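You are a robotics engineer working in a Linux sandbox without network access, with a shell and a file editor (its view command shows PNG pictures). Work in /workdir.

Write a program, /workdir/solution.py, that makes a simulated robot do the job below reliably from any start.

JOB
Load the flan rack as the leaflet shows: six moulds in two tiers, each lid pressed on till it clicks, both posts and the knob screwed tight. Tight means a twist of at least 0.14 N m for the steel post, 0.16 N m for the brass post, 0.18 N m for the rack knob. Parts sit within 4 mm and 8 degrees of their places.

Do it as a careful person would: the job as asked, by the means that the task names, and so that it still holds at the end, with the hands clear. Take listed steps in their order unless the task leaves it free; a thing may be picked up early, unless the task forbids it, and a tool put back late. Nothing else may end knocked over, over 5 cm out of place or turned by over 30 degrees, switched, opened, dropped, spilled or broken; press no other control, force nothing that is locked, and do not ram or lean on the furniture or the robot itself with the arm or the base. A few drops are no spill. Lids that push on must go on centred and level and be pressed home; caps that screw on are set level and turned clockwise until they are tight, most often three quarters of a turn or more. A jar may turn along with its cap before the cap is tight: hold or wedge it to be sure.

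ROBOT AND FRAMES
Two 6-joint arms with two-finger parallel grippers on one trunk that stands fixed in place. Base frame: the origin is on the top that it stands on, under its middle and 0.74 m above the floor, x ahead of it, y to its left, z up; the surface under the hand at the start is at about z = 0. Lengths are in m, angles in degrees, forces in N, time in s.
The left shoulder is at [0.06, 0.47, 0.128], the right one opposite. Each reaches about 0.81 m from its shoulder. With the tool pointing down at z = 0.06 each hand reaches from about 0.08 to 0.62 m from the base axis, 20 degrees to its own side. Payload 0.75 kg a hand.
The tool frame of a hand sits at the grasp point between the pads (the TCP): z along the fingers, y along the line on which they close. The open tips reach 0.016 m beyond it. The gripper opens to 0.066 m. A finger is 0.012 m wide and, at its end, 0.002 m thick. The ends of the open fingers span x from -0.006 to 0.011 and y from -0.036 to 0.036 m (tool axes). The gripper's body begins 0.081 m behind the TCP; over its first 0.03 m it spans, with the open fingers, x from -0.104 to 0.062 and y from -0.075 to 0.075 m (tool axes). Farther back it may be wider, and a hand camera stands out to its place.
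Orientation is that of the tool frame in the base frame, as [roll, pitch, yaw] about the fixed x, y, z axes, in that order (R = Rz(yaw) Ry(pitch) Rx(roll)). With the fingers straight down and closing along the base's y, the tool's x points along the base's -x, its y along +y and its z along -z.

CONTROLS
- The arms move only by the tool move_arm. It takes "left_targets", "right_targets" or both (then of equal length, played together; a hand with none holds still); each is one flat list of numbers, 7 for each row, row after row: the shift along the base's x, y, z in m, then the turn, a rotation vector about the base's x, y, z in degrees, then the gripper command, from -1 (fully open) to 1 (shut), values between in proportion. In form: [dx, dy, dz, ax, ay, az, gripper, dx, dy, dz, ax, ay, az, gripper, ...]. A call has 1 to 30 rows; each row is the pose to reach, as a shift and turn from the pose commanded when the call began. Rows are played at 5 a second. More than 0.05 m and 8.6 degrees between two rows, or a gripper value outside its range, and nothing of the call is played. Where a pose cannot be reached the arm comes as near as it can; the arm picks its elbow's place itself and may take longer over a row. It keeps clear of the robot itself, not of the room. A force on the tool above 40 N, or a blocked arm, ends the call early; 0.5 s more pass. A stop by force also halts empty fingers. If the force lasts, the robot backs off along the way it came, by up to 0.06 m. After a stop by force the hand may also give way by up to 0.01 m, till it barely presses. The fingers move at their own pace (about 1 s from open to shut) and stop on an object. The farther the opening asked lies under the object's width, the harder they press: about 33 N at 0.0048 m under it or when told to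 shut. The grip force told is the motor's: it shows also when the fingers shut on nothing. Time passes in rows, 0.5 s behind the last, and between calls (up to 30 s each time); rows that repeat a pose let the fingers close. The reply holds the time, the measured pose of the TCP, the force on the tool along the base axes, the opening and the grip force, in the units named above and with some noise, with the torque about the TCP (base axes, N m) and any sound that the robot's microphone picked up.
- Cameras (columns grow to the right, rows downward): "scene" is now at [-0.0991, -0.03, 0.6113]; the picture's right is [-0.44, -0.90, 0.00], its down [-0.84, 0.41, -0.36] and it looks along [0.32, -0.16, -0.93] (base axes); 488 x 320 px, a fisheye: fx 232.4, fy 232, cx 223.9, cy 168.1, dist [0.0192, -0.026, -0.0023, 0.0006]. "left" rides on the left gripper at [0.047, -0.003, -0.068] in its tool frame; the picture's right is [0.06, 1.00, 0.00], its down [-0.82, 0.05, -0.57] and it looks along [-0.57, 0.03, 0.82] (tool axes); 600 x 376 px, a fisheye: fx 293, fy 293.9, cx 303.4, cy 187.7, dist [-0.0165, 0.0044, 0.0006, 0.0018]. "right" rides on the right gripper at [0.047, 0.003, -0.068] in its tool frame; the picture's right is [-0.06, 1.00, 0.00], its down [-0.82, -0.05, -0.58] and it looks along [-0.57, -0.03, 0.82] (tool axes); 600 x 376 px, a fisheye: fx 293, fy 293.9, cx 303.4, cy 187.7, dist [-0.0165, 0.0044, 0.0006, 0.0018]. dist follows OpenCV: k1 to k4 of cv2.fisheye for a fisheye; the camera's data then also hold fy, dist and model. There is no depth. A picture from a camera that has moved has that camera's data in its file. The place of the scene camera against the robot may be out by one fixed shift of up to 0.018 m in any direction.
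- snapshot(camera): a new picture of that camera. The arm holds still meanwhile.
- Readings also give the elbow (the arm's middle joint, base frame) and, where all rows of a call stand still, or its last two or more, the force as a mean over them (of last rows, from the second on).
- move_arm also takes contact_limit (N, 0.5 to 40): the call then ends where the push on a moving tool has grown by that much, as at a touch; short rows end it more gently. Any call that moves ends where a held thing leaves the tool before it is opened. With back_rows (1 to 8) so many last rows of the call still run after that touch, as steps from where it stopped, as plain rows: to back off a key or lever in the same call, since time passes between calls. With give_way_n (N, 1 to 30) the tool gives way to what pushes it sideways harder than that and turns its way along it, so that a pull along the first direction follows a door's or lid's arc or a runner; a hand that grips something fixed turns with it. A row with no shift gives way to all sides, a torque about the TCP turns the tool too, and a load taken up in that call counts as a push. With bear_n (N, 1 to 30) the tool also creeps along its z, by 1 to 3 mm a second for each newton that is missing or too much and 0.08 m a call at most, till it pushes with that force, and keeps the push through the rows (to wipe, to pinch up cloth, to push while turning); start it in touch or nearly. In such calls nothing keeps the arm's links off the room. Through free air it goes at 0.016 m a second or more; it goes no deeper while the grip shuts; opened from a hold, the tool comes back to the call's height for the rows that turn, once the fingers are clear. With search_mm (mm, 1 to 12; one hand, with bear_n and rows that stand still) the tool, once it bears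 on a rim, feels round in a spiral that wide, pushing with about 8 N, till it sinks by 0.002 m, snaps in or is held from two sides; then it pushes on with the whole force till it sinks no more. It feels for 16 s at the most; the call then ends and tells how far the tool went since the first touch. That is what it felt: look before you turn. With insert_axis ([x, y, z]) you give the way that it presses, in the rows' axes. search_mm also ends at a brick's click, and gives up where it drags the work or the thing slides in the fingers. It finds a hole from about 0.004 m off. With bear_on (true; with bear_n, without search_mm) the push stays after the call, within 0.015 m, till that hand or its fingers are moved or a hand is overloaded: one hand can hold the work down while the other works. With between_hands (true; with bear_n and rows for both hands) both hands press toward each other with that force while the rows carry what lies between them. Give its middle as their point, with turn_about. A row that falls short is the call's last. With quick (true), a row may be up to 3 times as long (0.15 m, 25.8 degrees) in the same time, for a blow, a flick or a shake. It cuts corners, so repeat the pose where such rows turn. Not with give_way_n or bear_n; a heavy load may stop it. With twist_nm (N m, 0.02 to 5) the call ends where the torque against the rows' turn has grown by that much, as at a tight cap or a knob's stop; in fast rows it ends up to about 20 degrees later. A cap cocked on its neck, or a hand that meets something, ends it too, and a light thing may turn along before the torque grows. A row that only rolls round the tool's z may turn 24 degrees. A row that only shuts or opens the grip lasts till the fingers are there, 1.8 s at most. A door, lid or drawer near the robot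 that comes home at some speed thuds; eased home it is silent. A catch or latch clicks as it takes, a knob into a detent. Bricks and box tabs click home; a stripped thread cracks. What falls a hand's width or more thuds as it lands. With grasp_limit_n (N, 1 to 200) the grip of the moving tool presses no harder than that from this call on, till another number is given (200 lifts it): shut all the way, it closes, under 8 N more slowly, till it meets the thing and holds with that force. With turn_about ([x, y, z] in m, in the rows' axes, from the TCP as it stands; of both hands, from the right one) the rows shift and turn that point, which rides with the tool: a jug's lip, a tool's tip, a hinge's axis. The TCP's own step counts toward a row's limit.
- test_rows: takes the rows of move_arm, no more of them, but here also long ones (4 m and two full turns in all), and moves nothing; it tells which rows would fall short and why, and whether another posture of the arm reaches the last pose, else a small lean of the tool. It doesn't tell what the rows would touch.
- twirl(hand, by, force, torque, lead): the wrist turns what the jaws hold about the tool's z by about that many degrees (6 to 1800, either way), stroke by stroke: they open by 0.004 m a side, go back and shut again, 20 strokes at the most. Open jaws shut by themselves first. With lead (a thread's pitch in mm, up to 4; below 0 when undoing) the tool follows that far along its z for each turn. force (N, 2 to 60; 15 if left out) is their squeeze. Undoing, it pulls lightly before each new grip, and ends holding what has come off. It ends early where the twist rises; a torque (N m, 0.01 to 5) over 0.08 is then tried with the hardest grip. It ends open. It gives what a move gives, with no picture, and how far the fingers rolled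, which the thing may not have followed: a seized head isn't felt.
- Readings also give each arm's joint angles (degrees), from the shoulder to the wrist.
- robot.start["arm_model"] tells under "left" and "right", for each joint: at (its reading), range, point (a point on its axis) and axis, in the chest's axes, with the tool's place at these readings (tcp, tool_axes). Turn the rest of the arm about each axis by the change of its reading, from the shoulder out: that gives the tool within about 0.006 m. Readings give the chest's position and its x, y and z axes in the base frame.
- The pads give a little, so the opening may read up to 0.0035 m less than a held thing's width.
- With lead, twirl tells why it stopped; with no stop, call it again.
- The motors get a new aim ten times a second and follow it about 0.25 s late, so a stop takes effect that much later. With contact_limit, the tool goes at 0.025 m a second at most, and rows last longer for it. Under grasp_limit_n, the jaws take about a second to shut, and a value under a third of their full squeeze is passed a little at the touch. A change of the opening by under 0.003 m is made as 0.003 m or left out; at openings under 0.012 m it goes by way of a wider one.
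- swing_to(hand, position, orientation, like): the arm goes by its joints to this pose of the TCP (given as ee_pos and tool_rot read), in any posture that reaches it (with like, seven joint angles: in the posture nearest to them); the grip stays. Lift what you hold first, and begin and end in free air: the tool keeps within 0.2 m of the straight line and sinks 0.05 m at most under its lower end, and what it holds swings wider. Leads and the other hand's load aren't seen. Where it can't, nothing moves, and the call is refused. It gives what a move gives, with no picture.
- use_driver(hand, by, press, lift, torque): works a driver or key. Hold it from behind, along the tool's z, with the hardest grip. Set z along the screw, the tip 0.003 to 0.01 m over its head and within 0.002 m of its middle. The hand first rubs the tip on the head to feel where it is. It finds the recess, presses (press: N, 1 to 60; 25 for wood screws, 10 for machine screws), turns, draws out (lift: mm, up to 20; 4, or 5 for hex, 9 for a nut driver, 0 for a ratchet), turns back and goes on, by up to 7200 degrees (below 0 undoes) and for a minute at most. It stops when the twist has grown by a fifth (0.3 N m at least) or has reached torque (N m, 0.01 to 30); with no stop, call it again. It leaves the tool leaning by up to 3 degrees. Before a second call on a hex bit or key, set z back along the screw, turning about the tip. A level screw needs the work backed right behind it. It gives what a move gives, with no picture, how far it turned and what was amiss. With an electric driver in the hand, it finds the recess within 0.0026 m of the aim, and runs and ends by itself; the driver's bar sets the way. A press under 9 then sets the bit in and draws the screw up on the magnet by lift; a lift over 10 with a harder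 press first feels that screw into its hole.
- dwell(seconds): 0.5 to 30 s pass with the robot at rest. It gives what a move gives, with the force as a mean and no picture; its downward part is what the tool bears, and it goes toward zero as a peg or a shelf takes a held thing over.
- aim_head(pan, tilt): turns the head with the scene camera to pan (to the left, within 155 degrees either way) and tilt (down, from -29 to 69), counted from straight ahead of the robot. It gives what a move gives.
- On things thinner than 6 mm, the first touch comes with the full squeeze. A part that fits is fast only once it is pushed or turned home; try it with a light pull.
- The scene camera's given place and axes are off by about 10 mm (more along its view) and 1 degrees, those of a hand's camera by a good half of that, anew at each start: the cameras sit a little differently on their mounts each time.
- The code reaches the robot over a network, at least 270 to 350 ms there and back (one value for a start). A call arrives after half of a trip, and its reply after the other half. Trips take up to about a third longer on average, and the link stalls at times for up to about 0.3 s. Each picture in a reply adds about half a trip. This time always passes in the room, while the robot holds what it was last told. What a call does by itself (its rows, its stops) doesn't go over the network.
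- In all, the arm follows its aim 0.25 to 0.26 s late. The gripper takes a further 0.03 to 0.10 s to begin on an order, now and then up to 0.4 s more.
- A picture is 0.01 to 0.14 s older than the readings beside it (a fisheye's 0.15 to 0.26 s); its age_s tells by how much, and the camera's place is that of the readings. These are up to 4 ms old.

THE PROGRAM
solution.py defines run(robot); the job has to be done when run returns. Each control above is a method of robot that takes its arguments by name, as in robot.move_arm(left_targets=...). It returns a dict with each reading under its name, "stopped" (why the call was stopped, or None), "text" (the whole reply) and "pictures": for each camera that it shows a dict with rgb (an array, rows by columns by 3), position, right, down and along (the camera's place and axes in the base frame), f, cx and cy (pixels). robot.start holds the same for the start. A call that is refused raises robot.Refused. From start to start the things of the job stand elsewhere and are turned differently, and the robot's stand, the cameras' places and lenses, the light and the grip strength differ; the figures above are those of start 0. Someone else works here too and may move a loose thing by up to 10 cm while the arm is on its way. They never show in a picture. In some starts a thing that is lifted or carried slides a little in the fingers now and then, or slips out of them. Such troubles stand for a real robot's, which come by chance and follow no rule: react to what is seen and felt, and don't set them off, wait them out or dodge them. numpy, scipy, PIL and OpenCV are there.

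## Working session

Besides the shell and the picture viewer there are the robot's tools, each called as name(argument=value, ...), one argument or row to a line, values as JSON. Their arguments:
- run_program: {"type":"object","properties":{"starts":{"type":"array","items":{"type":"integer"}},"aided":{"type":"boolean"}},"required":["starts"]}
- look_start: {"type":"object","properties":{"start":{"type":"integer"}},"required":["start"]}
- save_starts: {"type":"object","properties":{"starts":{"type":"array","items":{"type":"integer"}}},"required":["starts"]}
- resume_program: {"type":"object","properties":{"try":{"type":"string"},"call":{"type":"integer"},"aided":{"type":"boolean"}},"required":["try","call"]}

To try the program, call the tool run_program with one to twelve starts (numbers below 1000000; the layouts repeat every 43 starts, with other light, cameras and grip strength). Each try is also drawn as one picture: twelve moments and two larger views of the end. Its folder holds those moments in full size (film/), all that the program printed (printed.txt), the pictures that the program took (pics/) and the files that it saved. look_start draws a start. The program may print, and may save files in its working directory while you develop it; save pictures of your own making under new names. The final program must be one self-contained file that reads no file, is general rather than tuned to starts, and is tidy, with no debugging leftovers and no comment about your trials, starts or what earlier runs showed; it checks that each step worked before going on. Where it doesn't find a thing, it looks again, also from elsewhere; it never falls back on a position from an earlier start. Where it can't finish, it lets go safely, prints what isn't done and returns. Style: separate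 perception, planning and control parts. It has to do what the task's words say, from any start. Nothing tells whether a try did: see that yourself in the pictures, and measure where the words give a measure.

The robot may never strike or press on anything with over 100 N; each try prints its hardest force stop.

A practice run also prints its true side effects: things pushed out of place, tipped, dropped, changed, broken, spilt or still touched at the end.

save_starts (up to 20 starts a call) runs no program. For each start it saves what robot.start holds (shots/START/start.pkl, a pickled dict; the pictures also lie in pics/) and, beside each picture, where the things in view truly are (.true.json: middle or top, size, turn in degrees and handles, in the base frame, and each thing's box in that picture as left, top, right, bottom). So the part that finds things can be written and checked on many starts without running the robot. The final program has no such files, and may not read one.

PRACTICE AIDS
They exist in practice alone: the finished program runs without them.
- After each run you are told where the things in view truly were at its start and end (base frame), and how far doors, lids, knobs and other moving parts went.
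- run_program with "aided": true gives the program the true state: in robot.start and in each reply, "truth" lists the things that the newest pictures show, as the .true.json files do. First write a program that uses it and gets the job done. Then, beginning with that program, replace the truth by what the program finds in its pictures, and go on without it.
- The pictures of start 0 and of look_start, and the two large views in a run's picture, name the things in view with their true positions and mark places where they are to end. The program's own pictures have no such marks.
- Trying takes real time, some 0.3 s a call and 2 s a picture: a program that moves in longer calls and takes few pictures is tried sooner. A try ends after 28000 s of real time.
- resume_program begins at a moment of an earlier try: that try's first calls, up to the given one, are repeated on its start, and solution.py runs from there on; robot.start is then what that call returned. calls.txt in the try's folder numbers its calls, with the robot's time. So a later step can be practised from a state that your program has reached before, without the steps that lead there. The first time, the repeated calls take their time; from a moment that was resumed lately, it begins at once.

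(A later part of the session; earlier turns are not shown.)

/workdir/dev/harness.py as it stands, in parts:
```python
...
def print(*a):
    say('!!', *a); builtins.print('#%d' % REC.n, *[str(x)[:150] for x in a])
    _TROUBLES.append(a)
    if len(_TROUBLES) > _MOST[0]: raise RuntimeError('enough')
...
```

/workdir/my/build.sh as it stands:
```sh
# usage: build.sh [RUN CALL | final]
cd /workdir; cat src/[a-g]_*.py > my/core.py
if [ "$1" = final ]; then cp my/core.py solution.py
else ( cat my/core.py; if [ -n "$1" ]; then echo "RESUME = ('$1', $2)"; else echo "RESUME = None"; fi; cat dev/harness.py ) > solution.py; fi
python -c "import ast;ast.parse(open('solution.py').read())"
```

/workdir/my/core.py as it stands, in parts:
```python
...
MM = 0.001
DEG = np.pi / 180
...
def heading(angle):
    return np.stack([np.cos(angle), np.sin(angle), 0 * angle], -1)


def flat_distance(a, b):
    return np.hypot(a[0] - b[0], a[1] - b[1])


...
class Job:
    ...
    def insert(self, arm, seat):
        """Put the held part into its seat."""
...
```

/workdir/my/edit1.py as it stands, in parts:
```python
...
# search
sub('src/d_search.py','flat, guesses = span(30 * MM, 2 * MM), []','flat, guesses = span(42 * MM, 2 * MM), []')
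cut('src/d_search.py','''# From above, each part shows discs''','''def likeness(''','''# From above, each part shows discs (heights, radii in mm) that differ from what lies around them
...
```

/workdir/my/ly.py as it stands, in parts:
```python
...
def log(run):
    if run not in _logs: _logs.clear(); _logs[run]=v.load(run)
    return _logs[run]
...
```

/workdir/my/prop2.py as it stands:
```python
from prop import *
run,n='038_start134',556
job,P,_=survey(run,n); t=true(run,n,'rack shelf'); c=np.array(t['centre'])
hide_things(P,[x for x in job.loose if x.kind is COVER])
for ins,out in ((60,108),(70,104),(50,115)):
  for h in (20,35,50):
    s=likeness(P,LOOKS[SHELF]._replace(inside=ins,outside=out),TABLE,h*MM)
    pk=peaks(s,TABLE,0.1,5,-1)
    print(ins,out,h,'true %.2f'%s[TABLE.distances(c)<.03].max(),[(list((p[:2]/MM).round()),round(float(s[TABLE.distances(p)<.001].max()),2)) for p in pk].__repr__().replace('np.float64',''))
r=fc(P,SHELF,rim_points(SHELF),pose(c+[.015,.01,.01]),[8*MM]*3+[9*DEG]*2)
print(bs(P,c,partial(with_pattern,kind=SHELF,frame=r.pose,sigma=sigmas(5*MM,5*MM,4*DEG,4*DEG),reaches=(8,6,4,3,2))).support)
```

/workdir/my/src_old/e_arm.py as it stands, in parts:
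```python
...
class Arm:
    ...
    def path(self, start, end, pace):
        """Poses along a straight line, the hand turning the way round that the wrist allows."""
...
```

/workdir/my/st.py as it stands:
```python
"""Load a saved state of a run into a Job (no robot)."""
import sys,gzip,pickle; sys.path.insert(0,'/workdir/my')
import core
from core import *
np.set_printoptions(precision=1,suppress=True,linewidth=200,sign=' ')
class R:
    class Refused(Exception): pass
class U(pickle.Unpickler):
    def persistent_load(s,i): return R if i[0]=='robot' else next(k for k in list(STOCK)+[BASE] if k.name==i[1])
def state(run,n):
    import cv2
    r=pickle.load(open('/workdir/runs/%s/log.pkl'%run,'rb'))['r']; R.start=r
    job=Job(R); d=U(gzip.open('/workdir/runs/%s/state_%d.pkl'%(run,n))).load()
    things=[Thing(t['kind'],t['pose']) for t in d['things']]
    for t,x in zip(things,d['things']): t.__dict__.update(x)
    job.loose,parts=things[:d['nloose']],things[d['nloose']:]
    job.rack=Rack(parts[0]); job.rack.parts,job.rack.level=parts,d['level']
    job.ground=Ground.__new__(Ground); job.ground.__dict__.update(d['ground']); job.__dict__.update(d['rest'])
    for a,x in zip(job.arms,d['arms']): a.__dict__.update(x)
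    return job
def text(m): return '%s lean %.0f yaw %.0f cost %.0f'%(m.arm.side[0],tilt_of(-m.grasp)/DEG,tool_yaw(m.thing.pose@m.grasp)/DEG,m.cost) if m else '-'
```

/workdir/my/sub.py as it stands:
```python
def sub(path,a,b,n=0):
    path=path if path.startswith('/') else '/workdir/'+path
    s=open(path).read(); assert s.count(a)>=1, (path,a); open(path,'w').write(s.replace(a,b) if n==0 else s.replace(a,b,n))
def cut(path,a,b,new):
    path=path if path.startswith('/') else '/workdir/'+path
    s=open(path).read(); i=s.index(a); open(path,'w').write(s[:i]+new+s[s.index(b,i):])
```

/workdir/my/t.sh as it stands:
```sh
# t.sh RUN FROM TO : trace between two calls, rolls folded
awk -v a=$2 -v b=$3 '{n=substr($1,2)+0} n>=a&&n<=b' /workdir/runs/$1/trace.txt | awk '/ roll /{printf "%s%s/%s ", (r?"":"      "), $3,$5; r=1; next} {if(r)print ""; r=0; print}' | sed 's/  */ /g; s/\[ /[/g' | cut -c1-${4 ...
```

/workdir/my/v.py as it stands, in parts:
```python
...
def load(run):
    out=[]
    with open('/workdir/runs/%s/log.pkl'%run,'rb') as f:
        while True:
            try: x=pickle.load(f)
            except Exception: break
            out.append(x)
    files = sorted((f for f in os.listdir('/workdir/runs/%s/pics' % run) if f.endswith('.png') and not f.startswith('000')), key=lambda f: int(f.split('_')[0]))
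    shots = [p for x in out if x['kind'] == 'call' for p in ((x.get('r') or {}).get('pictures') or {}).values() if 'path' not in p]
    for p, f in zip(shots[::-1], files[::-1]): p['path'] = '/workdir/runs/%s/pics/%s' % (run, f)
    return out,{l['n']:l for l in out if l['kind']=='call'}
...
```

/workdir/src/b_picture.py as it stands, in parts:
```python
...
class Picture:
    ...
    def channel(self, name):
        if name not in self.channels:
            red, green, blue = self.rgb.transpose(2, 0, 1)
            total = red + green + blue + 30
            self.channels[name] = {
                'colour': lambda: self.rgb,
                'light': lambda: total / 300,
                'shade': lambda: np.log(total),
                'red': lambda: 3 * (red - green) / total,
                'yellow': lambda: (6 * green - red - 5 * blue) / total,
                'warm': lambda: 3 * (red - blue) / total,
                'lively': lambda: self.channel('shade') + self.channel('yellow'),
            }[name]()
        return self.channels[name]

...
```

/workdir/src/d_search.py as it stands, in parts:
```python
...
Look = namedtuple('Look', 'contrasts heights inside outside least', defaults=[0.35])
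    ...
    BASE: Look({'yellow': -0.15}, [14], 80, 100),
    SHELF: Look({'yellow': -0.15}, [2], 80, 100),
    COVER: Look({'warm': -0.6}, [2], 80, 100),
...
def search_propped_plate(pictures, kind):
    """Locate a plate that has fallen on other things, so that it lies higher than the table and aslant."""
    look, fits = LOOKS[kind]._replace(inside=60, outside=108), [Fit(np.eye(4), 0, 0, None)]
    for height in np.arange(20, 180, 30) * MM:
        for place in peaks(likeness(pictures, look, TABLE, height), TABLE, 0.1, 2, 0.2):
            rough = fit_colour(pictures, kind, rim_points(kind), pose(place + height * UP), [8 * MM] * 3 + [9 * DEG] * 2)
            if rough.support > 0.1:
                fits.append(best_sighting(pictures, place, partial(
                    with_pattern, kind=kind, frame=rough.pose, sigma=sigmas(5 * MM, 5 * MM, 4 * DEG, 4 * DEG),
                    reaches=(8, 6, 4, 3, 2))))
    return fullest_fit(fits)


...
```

View /workdir/my/a.png

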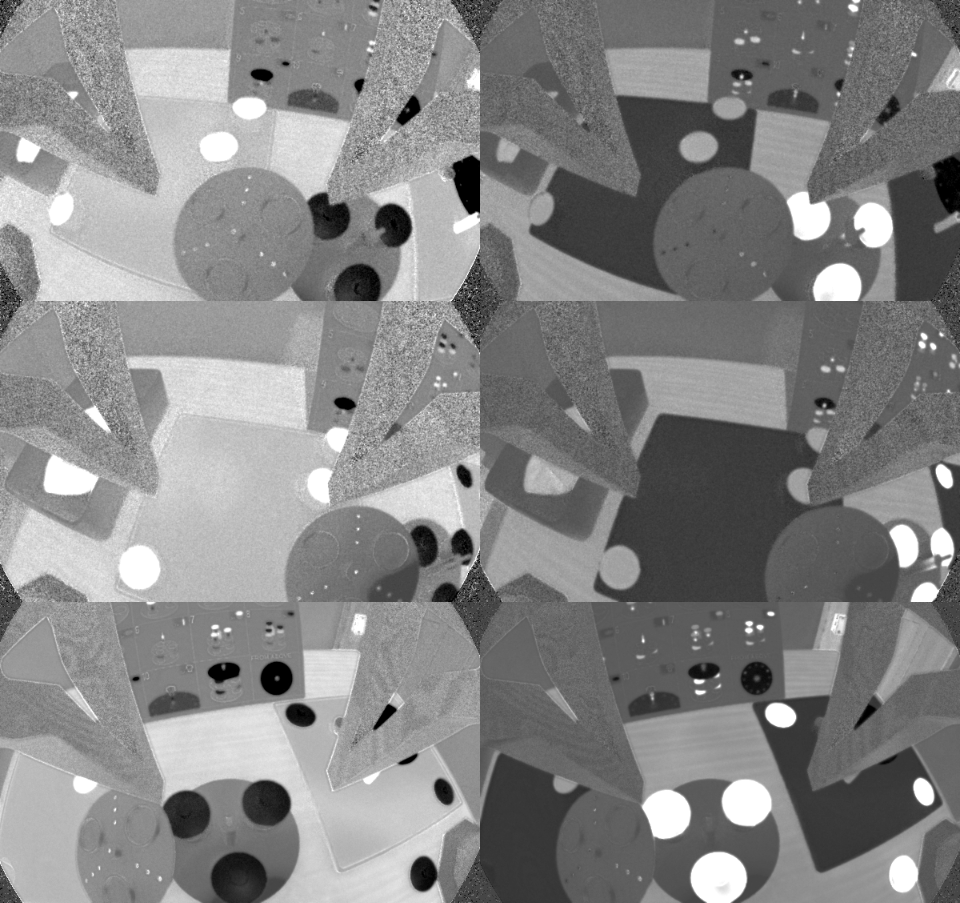

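```bash
cd /workdir; python - <<'E'
import sys; sys.path.insert(0,'my')
from sub import *
sub('src/b_picture.py','''                'lively':''','''                'tint': lambda: np.maximum(self.channel('yellow'), self.channel('red')),
                'lively':''')
sub('src/d_search.py',"SHELF: Look({'yellow': -0.15}","SHELF: Look({'tint': -0.15}")
sub('src/d_search.py',"TABLE, 0.1, 2, 0.2)","TABLE, 0.1, 3, 0.2)")
E
sh my/build.sh; cd my; python prop2.py;  python prop.py q 038_start134,556,s; cd ..; sh my/t.sh 037_start131 100 330 | grep -v "sight_rack\|stock" | cut -c1-170 | head -90
```

```text
60 108 20 true 0.37 [([(250.0), (-64.0)], 0.47), ([(278.0), (66.0)], 0.37), ([(84.0), (-438.0)], 0.37), ([(420.0), (-342.0)], 0.36), ([(-32.0), (-466.0)], 0.35)]
60 108 35 true 0.50 [([(280.0), (82.0)], 0.5), ([(236.0), (-70.0)], 0.47), ([(86.0), (-424.0)], 0.42), ([(88.0), (432.0)], 0.39), ([(522.0), (486.0)], 0.35)]
60 108 50 true 0.52 [([(278.0), (92.0)], 0.52), ([(508.0), (476.0)], 0.37), ([(86.0), (-414.0)], 0.36), ([(4.0), (422.0)], 0.36), ([(-26.0), (-444.0)], 0.35)]
70 104 20 true 0.36 [([(250.0), (-66.0)], 0.4), ([(418.0), (-348.0)], 0.37), ([(284.0), (84.0)], 0.36), ([(-28.0), (460.0)], 0.32), ([(-28.0), (-454.0)], 0.31)]
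70 104 35 true 0.44 [([(280.0), (78.0)], 0.44), ([(410.0), (-352.0)], 0.34), ([(-28.0), (-456.0)], 0.33), ([(-10.0), (434.0)], 0.33), ([(520.0), (486.0)], 0.26)]
70 104 50 true 0.43 [([(266.0), (62.0)], 0.43), ([(2.0), (422.0)], 0.36), ([(504.0), (478.0)], 0.33), ([(-16.0), (-440.0)], 0.32), ([(400.0), (-358.0)], 0.29)]
50 115 20 true 0.47 [([(274.0), (58.0)], 0.47), ([(242.0), (-60.0)], 0.42), ([(84.0), (-440.0)], 0.39), ([(530.0), (484.0)], 0.38), ([(558.0), (-228.0)], 0.36)]
50 115 35 true 0.56 [([(280.0), (90.0)], 0.56), ([(232.0), (-68.0)], 0.52), ([(512.0), (478.0)], 0.43), ([(90.0), (440.0)], 0.39), ([(94.0), (-432.0)], 0.39)]
50 115 50 true 0.56 [([(242.0), (68.0)], 0.65), ([(228.0), (-68.0)], 0.43), ([(0.0), (-428.0)], 0.41), ([(-2.0), (430.0)], 0.4), ([(492.0), (474.0)], 0.39)]
   from [ 286.   94.   50.] to [ 271.   83.   36.] tilt 17 score 0.41
      -> [ 272.4   84.5   31.8] tilt 18 sup 0.76 n 299
0.7627551020408163
038_start134 556 true [ 271.   84.   40.] 18 found [ 270.6   86.9   40.3] tilt 18 sup 0.81 n 315  23s
#104 settle n 6 [-0. -0.2] z 1.82 tilt [-0. 0.1] elbow 49
#106 shut gap 51.10 N 12.70
#114 settle n 6 [0.8 0.4] z 3.01 tilt [-0. -0.5] elbow 43
#115 dip -15.51 [-0.1 -0.7] z -0.22 n 1 bias -0.17
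#118 dip 5.22 [0.1 -0.4] z 3.84 n 3 bias -0.79
#118 settle n 0 [0.1 -0.4] z 3.84 tilt [-0.2 -0.2] elbow 43
#119 dip -16.34 [-0.4 -0.2] z -0.71 n 1 bias -0.79
#120 dip 5.71 [-0.3 0.2] z 6.04 n 1 bias -0.79
#122 settle n 2 [0.4 -0. ] z 5.03 tilt [-0.3 -0.9] elbow 43
#123 dip -17.53 [0.1 1.2] z -0.05 n 1 bias -0.79
#124 dip 5.05 [-0.6 2.1] z 7.71 n 1 bias -0.79
#127 settle n 3 [0.1 0.4] z 8.61 tilt [-0.6 -0. ] elbow 43
#128 dip -21.11 [-0. -0.9] z -0.78 n 1 bias -0.79
#129 dip 5.78 [0.1 -0.3] z 3.16 n 1 bias -0.79
#135 settle n 6 [-0.5 2.1] z 3.34 tilt [0.8 0.3] elbow 43
#136 dip -15.84 [0.2 -0.4] z -1.12 n 1 bias -0.79
#138 dip 6.12 [-0. 0.1] z 10.37 n 2 bias -1.07
#142 settle n 4 [-0.1 -0.1] z 11.47 tilt [-1.2 -0.7] elbow 43
#144 dip -23.97 [0.8 -0.9] z -0.73 n 2 bias -0.67
#145 dip 5.73 [0.4 -0.3] z 6.85 n 1 bias -0.67
#150 settle n 5 [-0.1 -0.2] z 6.42 tilt [-0.1 -0.5] elbow 43
#151 dip -18.92 [0.5 -1.1] z -1.02 n 1 bias -0.67
#153 dip 6.02 [0.2 -1.8] z 8.77 n 2 bias -1.07
#156 settle n 3 [-0.1 0.4] z 9.04 tilt [-0.8 -0. ] elbow 43
#157 dip -21.54 [-0.4 -0.9] z -1.00 n 1 bias -1.07
#158 dip 6.00 [-0.4 -0.4] z 10.29 n 1 bias -1.07
#158 !! Trouble: the mould does not find its way in.
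#159 laying home [236.5 158.6 5.8] tilt 0
#161 sight_held mould shot 161 sup 0.41 39 d [1.8 -3. 4.8] [1.8 0.9 -0. ]
#163 release: foot [239.2 155.1 8.1] tilt 0.7 q [60.5 2.2 126.5 -1.5 38.1 1. ] true [234. 159.] z 6.0 tilt 0 yaw -91.0
#166 laid down []
#208 === t 414 cpu 37 put on a mould 17
#208 choose left mould at [100. 266. 0.] lean 12 yaw -80 cost 36 spot None seat [351.9 -58.7 12.7]
#211 preview seat shift [0. -0. 0.]
#213 sight mould shot 213 sup 0.76 55 d [-2.3 3.6 0.1] [0. -0.2 0. ]
#215 sight mould shot 215 sup 0.68 49 d [0.1 0.3 0.1] [-0.1 -0.2 0. ]
#216 settle n 0 [0.3 -1.4] z 23.97 tilt [-0.3 -0. ] elbow 150
#218 settle n 1 [-0. -0.3] z -0.97 tilt [-0.3 -0. ] elbow 153
#220 shut gap 51.10 N 12.10
#221 took left mould at [101.7 263.9 0.2] lean 12 yaw -80 cost 36 true [96. 263.] z 25.0 tilt 1 yaw 36.0
#223 sight_held mould shot 223 sup 0.59 51 d [0.2 -0.8 -1.6] [-0.6 0. 0. ]
#224 settle n 0 [0.2 -0.3] z 4.88 tilt [-0.2 -0.3] elbow 44
#225 dip -17.42 [1.6 -3.6] z -1.21 n 1 bias 0.09
#228 dip 6.21 [1.3 -2.1] z 4.41 n 3 bias -0.71
#234 settle n 6 [1.7 -1.2] z 5.81 tilt [-0.5 -0.4] elbow 44
#235 dip -18.35 [1.3 -1.3] z -1.56 n 1 bias -0.71
#236 dip 6.56 [0.7 -0.5] z 7.22 n 1 bias -0.71
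#237 settle n 1 [-0.2 -0.6] z 7.63 tilt [-0.5 -0.3] elbow 44
#238 dip -20.17 [0.3 -0.2] z -1.07 n 1 bias -0.71
#239 dip 6.07 [-0.3 0.5] z 7.88 n 1 bias -0.71
#242 settle n 3 [0.3 -0.4] z 8.04 tilt [-0.5 0.1] elbow 44
#243 dip -20.58 [0.8 -0.4] z -1.65 n 1 bias -0.71
#245 dip 6.65 [1.1 -0.5] z 14.50 n 2 bias -1.11
#246 settle n 1 [-0.3 0.3] z 12.64 tilt [-0.6 -0. ] elbow 44
#247 dip -25.18 [-1.4 2.6] z -3.97 n 1 bias -0.95
#249 dip -8.50 [-1.4 2.3] z -6.07 n 2 bias -0.55
#249 lowered [-1.8 3.4 0.9] [] 
#249 release: foot [350.1 -56.9 13.7] tilt 2.2 q [61. 50.2 44.2 -0.7 77.3 -1.3] true [348. -55.] z 13.0 tilt 5 yaw 54.0 r 55.0 ang 1.0 dyaw -35.0 base [293. -55.] 89.0
#254 sight mould shot 254 sup 0.61 44 d [-1.8 2.9 1.6] [0.1 -0.1 -0. ]
#256 settle n 0 [-0.8 -0.6] z 25.24 tilt [-0.4 0.2] elbow 46
#263 settle n 6 [0.5 -0.3] z -1.75 tilt [-0. -0.2] elbow 49
#265 shut gap 50.30 N 16.10
#268 settle n 1 [-0.3 -0.2] z 8.63 tilt [-0.4 -0.9] elbow 44
#269 dip -21.19 [0.7 -2. ] z 0.79 n 1 bias -0.04
#270 dip 4.21 [0.7 -1.5] z 0.80 n 1 bias -0.04
#276 settle n 6 [-0.2 0.3] z 1.26 tilt [0.2 -0.5] elbow 45
#277 dip -13.82 [0.8 -1.8] z 0.67 n 1 bias -0.04
#279 dip 4.33 [0.9 -1.5] z 0.97 n 2 bias -0.44
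#280 settle n 1 [-0.4 -0.1] z 0.44 tilt [0.3 -0.9] elbow 44
#281 dip -13.00 [-0.1 -0.2] z 0.32 n 1 bias -0.44
#283 dip 4.68 [-0.6 0.2] z 7.10 n 2 bias -0.74
#289 settle n 6 [1. 0.5] z 7.52 tilt [-0.3 -0.7] elbow 45
#290 dip -20.08 [1.4 -1.3] z 0.01 n 1 bias -0.64
#291 dip 4.99 [0.8 0.8] z 6.51 n 1 bias -0.64
#292 settle n 1 [0. -0.2] z 7.39 tilt [-0.1 -0.7] elbow 45
#293 dip -19.95 [0.1 -0.3] z -0.07 n 1 bias -0.64
#294 dip 5.07 [-0.4 0.3] z 5.64 n 1 bias -0.64
#298 settle n 4 [-0.2 -0.2] z 7.67 tilt [-0.7 -0.9] elbow 44
#301 dip -20.23 [2.4 -2.3] z -0.09 n 3 bias 0.16
#302 dip 5.09 [1.3 -0.6] z -0.22 n 1 bias 0.16
#306 settle n 4 [0.2 -0.3] z -0.92 tilt [0.8 -0.9] elbow 45
#307 dip -11.64 [0.4 -0.8] z -1.32 n 1 bias 0.16
#309 dip 6.32 [0. 0.1] z 3.22 n 2 bias -0.19
#315 settle n 6 [-0.7 0.8] z 4.65 tilt [-0.4 -0.4] elbow 45
#316 dip -17.21 [0.5 -0.4] z -1.60 n 1 bias -0.19
#319 dip 6.60 [0.3 0.6] z 6.35 n 3 bias -0.69
#319 !! Trouble: the mould does not find its way in.
#320 laying home [101.7 263.6 0.1] tilt 0
#322 sight_held mould shot 322 sup 0.79 65 d [0.6 -5.7 2.5] [-7.4 -1.2 -0. ]
#324 release: foot [101.7 262.6 -1.4] tilt 0.1 q [79. -17. 148.5 -2. 45.5 0.3] true [97. 264.] z 0.0 tilt 0 yaw 41.0
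```

```bash
cd /workdir/my; sed -i "s#files = sorted((f for f in os.listdir('/workdir/runs/%s/pics' % run) if#os.makedirs('/workdir/runs/%s/pics' % run, exist_ok=True); files = sorted((f for f in os.listdir('/workdir/runs/%s/pics' % run) if#" v.py; sh t.sh 037_start131 60 104 | grep -v "stock" | cut -c1-190; cat > dipt.py <<'E'
from ly import *
run,a,b=sys.argv[1],int(sys.argv[2]),int(sys.argv[3]); L,C=log(run); base=None
for n in range(1,b+1):
    l=C.get(n)
    if not l: continue
    r=l.get('r') or {}; T=r.get('truth') or []
    base=next((t for t in T if t['name']=='flan rack base'),base)
    if n<a or l['name']=='snapshot': continue
    side='left' if 'left_targets' in l['kw'] or l['kw'].get('hand')=='left' else 'right'
    p=np.array(r[side+'_ee_pos']); M=[t for t in T if t['name']=='flan mould']
    if not M: continue
    m=min(M,key=lambda t:flat_distance(t['centre'],p)); rings=np.array(base['centre'])+.056*heading((base['yaw']+30+np.arange(3)*120)*DEG)
    d=min((np.array(m['centre'])-rings),key=lambda d:np.hypot(*d[:2]))
    print(n,side[0],'ee',p/MM,'F',np.array(r[side+'_contact_force']),'gap %.1f'%(r[side+'_finger_gap']/MM),'mould off',d[:2]/MM,'z',np.array(m['foot_top_z'])/MM,'tilt',m['tilt'],'base',np.array(base['centre'][:2])/MM)
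E
python dipt.py 037_start131 76 135
```

```text
#65 === t 147 cpu 22 put on a mould 17
#65 choose left mould at [238. 158. 6.] lean 12 yaw -60 cost 36 spot None seat [351.7 -58.8 13.3]
#67 sight_rack rack shot 67 sup 0.77 137 d [-0.1 0.3 0.6] [0.2 -0. 0. ]
#67 preview seat shift [0. -0. 0.]
#69 sight mould shot 69 sup 0.81 58 d [-1.5 0.6 -0.2] [0.2 0.3 0. ]
#71 sight mould shot 71 sup 0.65 47 d [-0.1 0.2 0.3] [0.3 0.4 -0. ]
#72 settle n 0 [-0.1 0.1] z 22.78 tilt [-0.2 0.1] elbow 122
#75 settle n 2 [0.1 0. ] z 0.74 tilt [0.1 -0. ] elbow 124
#77 shut gap 51.10 N 12.10
#78 took left mould at [236.4 158.8 6.2] lean 12 yaw -60 cost 36 true [234. 160.] z 28.0 tilt 0 yaw -90.0
#80 sight_held mould shot 80 sup 0.59 51 d [0.6 -1.3 -0.8] [-0.6 -0.4 -0. ]
#80 sight_rack rack shot 80 sup 0.81 90 d [0.9 -0.8 -0.5] [-0. 0.5 -1.4]
#87 settle n 6 [1.2 -1.2] z 7.68 tilt [-0.4 -0.8] elbow 43
#88 dip -20.22 [0.5 0.3] z -5.70 n 1 bias 0.19
#89 dip -6.84 [0.5 0.3] z -5.70 n 1 bias 0.19
#89 lowered [-0. 0.5 1.3] [] 
#89 release: foot [352.6 -59.6 14.2] tilt 1.2 q [61.2 50.7 43.1 -1.3 77.7 -1.1] true [350. -57.] z 13.0 tilt 2 yaw -93.0 r 57.0 ang -1.0 dyaw -182.0 base [293. -55.] 89.0
#94 sight_rack rack shot 94 sup 0.87 108 d [0.1 -0.4 -0.1] [0.3 0.4 -0.2]
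#94 sight mould shot 94 sup 0.56 40 d [-1.9 3.2 1.6] [0.1 -0. -0. ]
#97 settle n 1 [0.2 -1. ] z 23.76 tilt [-0.3 0.1] elbow 46
#104 settle n 6 [-0. -0.2] z 1.82 tilt [-0. 0.1] elbow 49
76 l ee [ 235.7  165.7   45.3] F [ 0.4  0.4 -2.3] gap 65.9 mould off [-32.9 166. ] z [  6.  48.] tilt 0 base [293. -55.]
77 l ee [ 236.1  165.6   45.5] F [-0.6  0.7 -0.2] gap 51.1 mould off [-31.9 166. ] z [  6.  48.] tilt 0 base [293. -55.]
78 l ee [ 236.4  165.7   67.9] F [-0.3  0.5 -6.7] gap 51.1 mould off [-31.9 166. ] z [ 28.  71.] tilt 0 base [293. -55.]
79 l ee [352.1 -49.6  73.1] F [-8.9 15.7 -2.7] gap 51.1 mould off [ 1.  1.] z [ 33.  76.] tilt 0 base [293. -55.]
81 l ee [352.7 -54.6  64.8] F [-10.   16.   -2.6] gap 51.1 mould off [ 1. -3.] z [ 25.  68.] tilt 1 base [293. -55.]
82 l ee [352.7 -54.3  64.7] F [ 3.9 -8.2  0.2] gap 51.1 mould off [ 1. -3.] z [ 25.  68.] tilt 1 base [293. -55.]
83 l ee [352.7 -54.2  64.6] F [ 3.3 -7.  -0.2] gap 51.1 mould off [ 1. -3.] z [ 25.  68.] tilt 1 base [293. -55.]
84 l ee [351.4 -52.7  64.1] F [ 0.8 -1.2 -0.9] gap 51.1 mould off [-1. -1.] z [ 24.  68.] tilt 1 base [293. -55.]
85 l ee [351.9 -53.6  65.5] F [-7.5 13.9 -4. ] gap 51.1 mould off [ 0. -2.] z [ 26.  69.] tilt 1 base [293. -55.]
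86 l ee [353.2 -53.1  67.2] F [-8.8 15.2 -3.6] gap 51.1 mould off [ 2. -2.] z [ 27.  70.] tilt 1 base [293. -55.]
87 l ee [354.  -55.   67.5] F [-2.4  4.1 -1.7] gap 51.1 mould off [ 3. -4.] z [ 28.  70.] tilt 0 base [293. -55.]
88 l ee [352.6 -52.4  54.3] F [-10.3  16.4   4.8] gap 51.1 mould off [ 1. -1.] z [ 13.  58.] tilt 2 base [293. -55.]
89 l ee [352.7 -52.5  54.3] F [-2.5  2.7  6.9] gap 51.1 mould off [ 1. -1.] z [ 13.  58.] tilt 2 base [293. -55.]
90 l ee [352.9 -52.9  54.4] F [ 3.9 -7.   4.3] gap 51.1 mould off [ 1. -1.] z [ 13.  59.] tilt 3 base [293. -55.]
91 l ee [352.9 -53.3  54.4] F [ 2.9 -5.9  0.9] gap 65.9 mould off [ 0. -0.] z [ 14.  56.] tilt 0 base [293. -55.]
92 l ee [354.5 -55.6  81.9] F [-3.6  5.6 -4.4] gap 65.9 mould off [ 0. -0.] z [ 14.  56.] tilt 0 base [293. -55.]
93 l ee [347.2 -41.2  97.8] F [  9.7 -18.    1.9] gap 65.9 mould off [ 0. -0.] z [ 14.  56.] tilt 0 base [293. -55.]
95 l ee [352.3 -51.4  83.4] F [ 1.4 -3.3  3.5] gap 65.9 mould off [ 0. -0.] z [ 14.  56.] tilt 0 base [293. -55.]
96 l ee [349.9 -49.9  72.9] F [-2.   4.3  0.1] gap 65.9 mould off [ 0. -0.] z [ 14.  56.] tilt 0 base [293. -55.]
97 l ee [351.1 -52.   76. ] F [-7.6 11.9 -2.5] gap 65.9 mould off [ 0. -0.] z [ 14.  56.] tilt 0 base [293. -55.]
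98 l ee [352.1 -51.8  51. ] F [ 2.9 -4.7  3.2] gap 65.9 mould off [ 0. -0.] z [ 14.  56.] tilt 0 base [293. -55.]
99 l ee [349.8 -49.7  51.6] F [-6.3 11.7 -1.7] gap 65.9 mould off [ 0. -0.] z [ 14.  56.] tilt 0 base [293. -55.]
100 l ee [351.3 -52.   56.2] F [-7.4 13.5 -1.7] gap 65.9 mould off [ 0. -0.] z [ 14.  56.] tilt 0 base [293. -55.]
101 l ee [350.6 -50.4  55.3] F [-5.6  9.8 -0.8] gap 65.9 mould off [ 0. -0.] z [ 14.  56.] tilt 0 base [293. -55.]
102 l ee [351.2 -52.   56.3] F [-3.9  7.8  0.2] gap 65.9 mould off [ 0. -0.] z [ 14.  56.] tilt 0 base [293. -55.]
103 l ee [351.9 -51.3  55.1] F [ 0.6 -0.1  1.3] gap 65.9 mould off [ 0. -0.] z [ 14.  56.] tilt 0 base [293. -55.]
104 l ee [350.8 -51.3  54.1] F [ 4.6 -8.2  2.4] gap 65.9 mould off [ 0. -0.] z [ 14.  56.] tilt 0 base [293. -55.]
105 l ee [350.9 -51.4  53.6] F [ 4.6 -9.9  2.3] gap 65.9 mould off [ 0. -0.] z [ 14.  56.] tilt 0 base [293. -55.]
106 l ee [350.6 -49.7  53.3] F [-5.6 11.   0.3] gap 51.1 mould off [ 0. -0.] z [ 14.  56.] tilt 0 base [293. -55.]
107 l ee [350.1 -49.6  60.6] F [ 0.8 -1.3 -3.6] gap 51.1 mould off [-1. -0.] z [ 21.  63.] tilt 0 base [293. -55.]
108 l ee [352.4 -55.2  63.8] F [-10.1  16.   -2.8] gap 51.1 mould off [ 1. -6.] z [ 24.  67.] tilt 1 base [293. -55.]
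109 l ee [352.9 -55.5  64.2] F [-3.   3.3 -1.9] gap 51.1 mould off [ 2. -6.] z [ 24.  67.] tilt 1 base [293. -55.]
110 l ee [353.8 -54.4  64.4] F [-7.  13.3 -2.7] gap 51.1 mould off [ 3. -5.] z [ 25.  67.] tilt 0 base [293. -55.]
111 l ee [354.5 -56.6  67.8] F [-1.5  1.3 -0.2] gap 51.1 mould off [ 4. -7.] z [ 28.  71.] tilt 1 base [293. -55.]
112 l ee [354.5 -54.9  65.5] F [ 4.4 -9.4  1.2] gap 51.1 mould off [ 4. -6.] z [ 26.  69.] tilt 0 base [293. -55.]
113 l ee [354.2 -54.9  62.7] F [  6.  -12.5   0.1] gap 51.1 mould off [ 3. -5.] z [ 23.  66.] tilt 0 base [293. -55.]
114 l ee [354.2 -54.7  62.6] F [ 0.7  0.2 -1.8] gap 51.1 mould off [ 3. -5.] z [ 23.  66.] tilt 0 base [293. -55.]
115 l ee [353.5 -55.6  59.4] F [-7.9 15.2  7.3] gap 50.7 mould off [ 3. -7.] z [ 19.  64.] tilt 3 base [293. -55.]
116 l ee [353.7 -55.6  59.2] F [  9.4 -18.5  -0.9] gap 50.7 mould off [ 3. -7.] z [ 18.  65.] tilt 4 base [293. -55.]
117 l ee [353.5 -55.1  59.2] F [  7.8 -15.2  -2.1] gap 50.7 mould off [ 3. -6.] z [ 18.  65.] tilt 4 base [293. -55.]
118 l ee [353.8 -55.6  63.4] F [ 11.3 -19.3   0.2] gap 50.7 mould off [ 3. -7.] z [ 22.  69.] tilt 4 base [293. -55.]
119 l ee [353.1 -55.   58.9] F [-6.8 13.2  4.2] gap 50.7 mould off [ 3. -6.] z [ 18.  65.] tilt 4 base [293. -55.]
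120 l ee [353.6 -55.3  65.6] F [  6.3 -12.5  -2.8] gap 50.7 mould off [ 3. -7.] z [ 24.  72.] tilt 5 base [293. -55.]
121 l ee [353.8 -55.3  65.1] F [  7.9 -15.2   0.1] gap 50.7 mould off [ 4. -7.] z [ 24.  71.] tilt 5 base [293. -55.]
122 l ee [355.7 -55.3  64.6] F [  7.9 -15.3   0.3] gap 50.7 mould off [ 6. -7.] z [ 23.  72.] tilt 5 base [293. -55.]
123 l ee [355.2 -53.8  59.6] F [-5.3  9.1  3.6] gap 50.7 mould off [ 5. -5.] z [ 18.  65.] tilt 4 base [293. -55.]
124 l ee [354.9 -53.6  67.3] F [  6.5 -12.9  -3.6] gap 50.7 mould off [ 5. -5.] z [ 26.  74.] tilt 5 base [293. -55.]
125 l ee [352.1 -54.4  67.5] F [ 3.3 -4.5 -0.6] gap 50.7 mould off [ 2. -6.] z [ 27.  74.] tilt 5 base [293. -55.]
126 l ee [352.4 -54.9  67.8] F [-1.5  1.5 -3.1] gap 50.7 mould off [ 2. -6.] z [ 27.  75.] tilt 5 base [293. -55.]
127 l ee [352.3 -55.1  68.1] F [-1.3  3.2 -2.7] gap 50.7 mould off [ 2. -6.] z [ 27.  75.] tilt 5 base [293. -55.]
128 l ee [351.8 -55.6  58.8] F [-4.2  8.8  1.8] gap 50.7 mould off [ 2. -7.] z [ 18.  65.] tilt 4 base [293. -55.]
129 l ee [352.1 -55.4  62.7] F [ 1.3 -2.9 -4.5] gap 50.7 mould off [ 2. -7.] z [ 22.  69.] tilt 4 base [293. -55.]
130 l ee [352.5 -51.9  62.7] F [-0.5  1.7 -2.8] gap 50.7 mould off [ 2. -3.] z [ 22.  68.] tilt 3 base [293. -55.]
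131 l ee [352.3 -54.2  63.2] F [ 4.8 -7.3 -0.8] gap 50.7 mould off [ 2. -5.] z [ 22.  69.] tilt 4 base [293. -55.]
132 l ee [352.6 -52.6  63.2] F [-1.4  2.7 -3.5] gap 50.7 mould off [ 2. -4.] z [ 23.  69.] tilt 4 base [293. -55.]
133 l ee [353.5 -54.3  63.4] F [ 1.7 -2.7 -1.8] gap 50.7 mould off [ 3. -5.] z [ 23.  70.] tilt 4 base [293. -55.]
134 l ee [353.4 -54.1  62.8] F [  7.4 -13.5   0. ] gap 50.7 mould off [ 3. -5.] z [ 22.  69.] tilt 4 base [293. -55.]
135 l ee [352.5 -51.9  63. ] F [-3.3  5.4 -3.2] gap 50.7 mould off [ 2. -3.] z [ 22.  69.] tilt 4 base [293. -55.]
```

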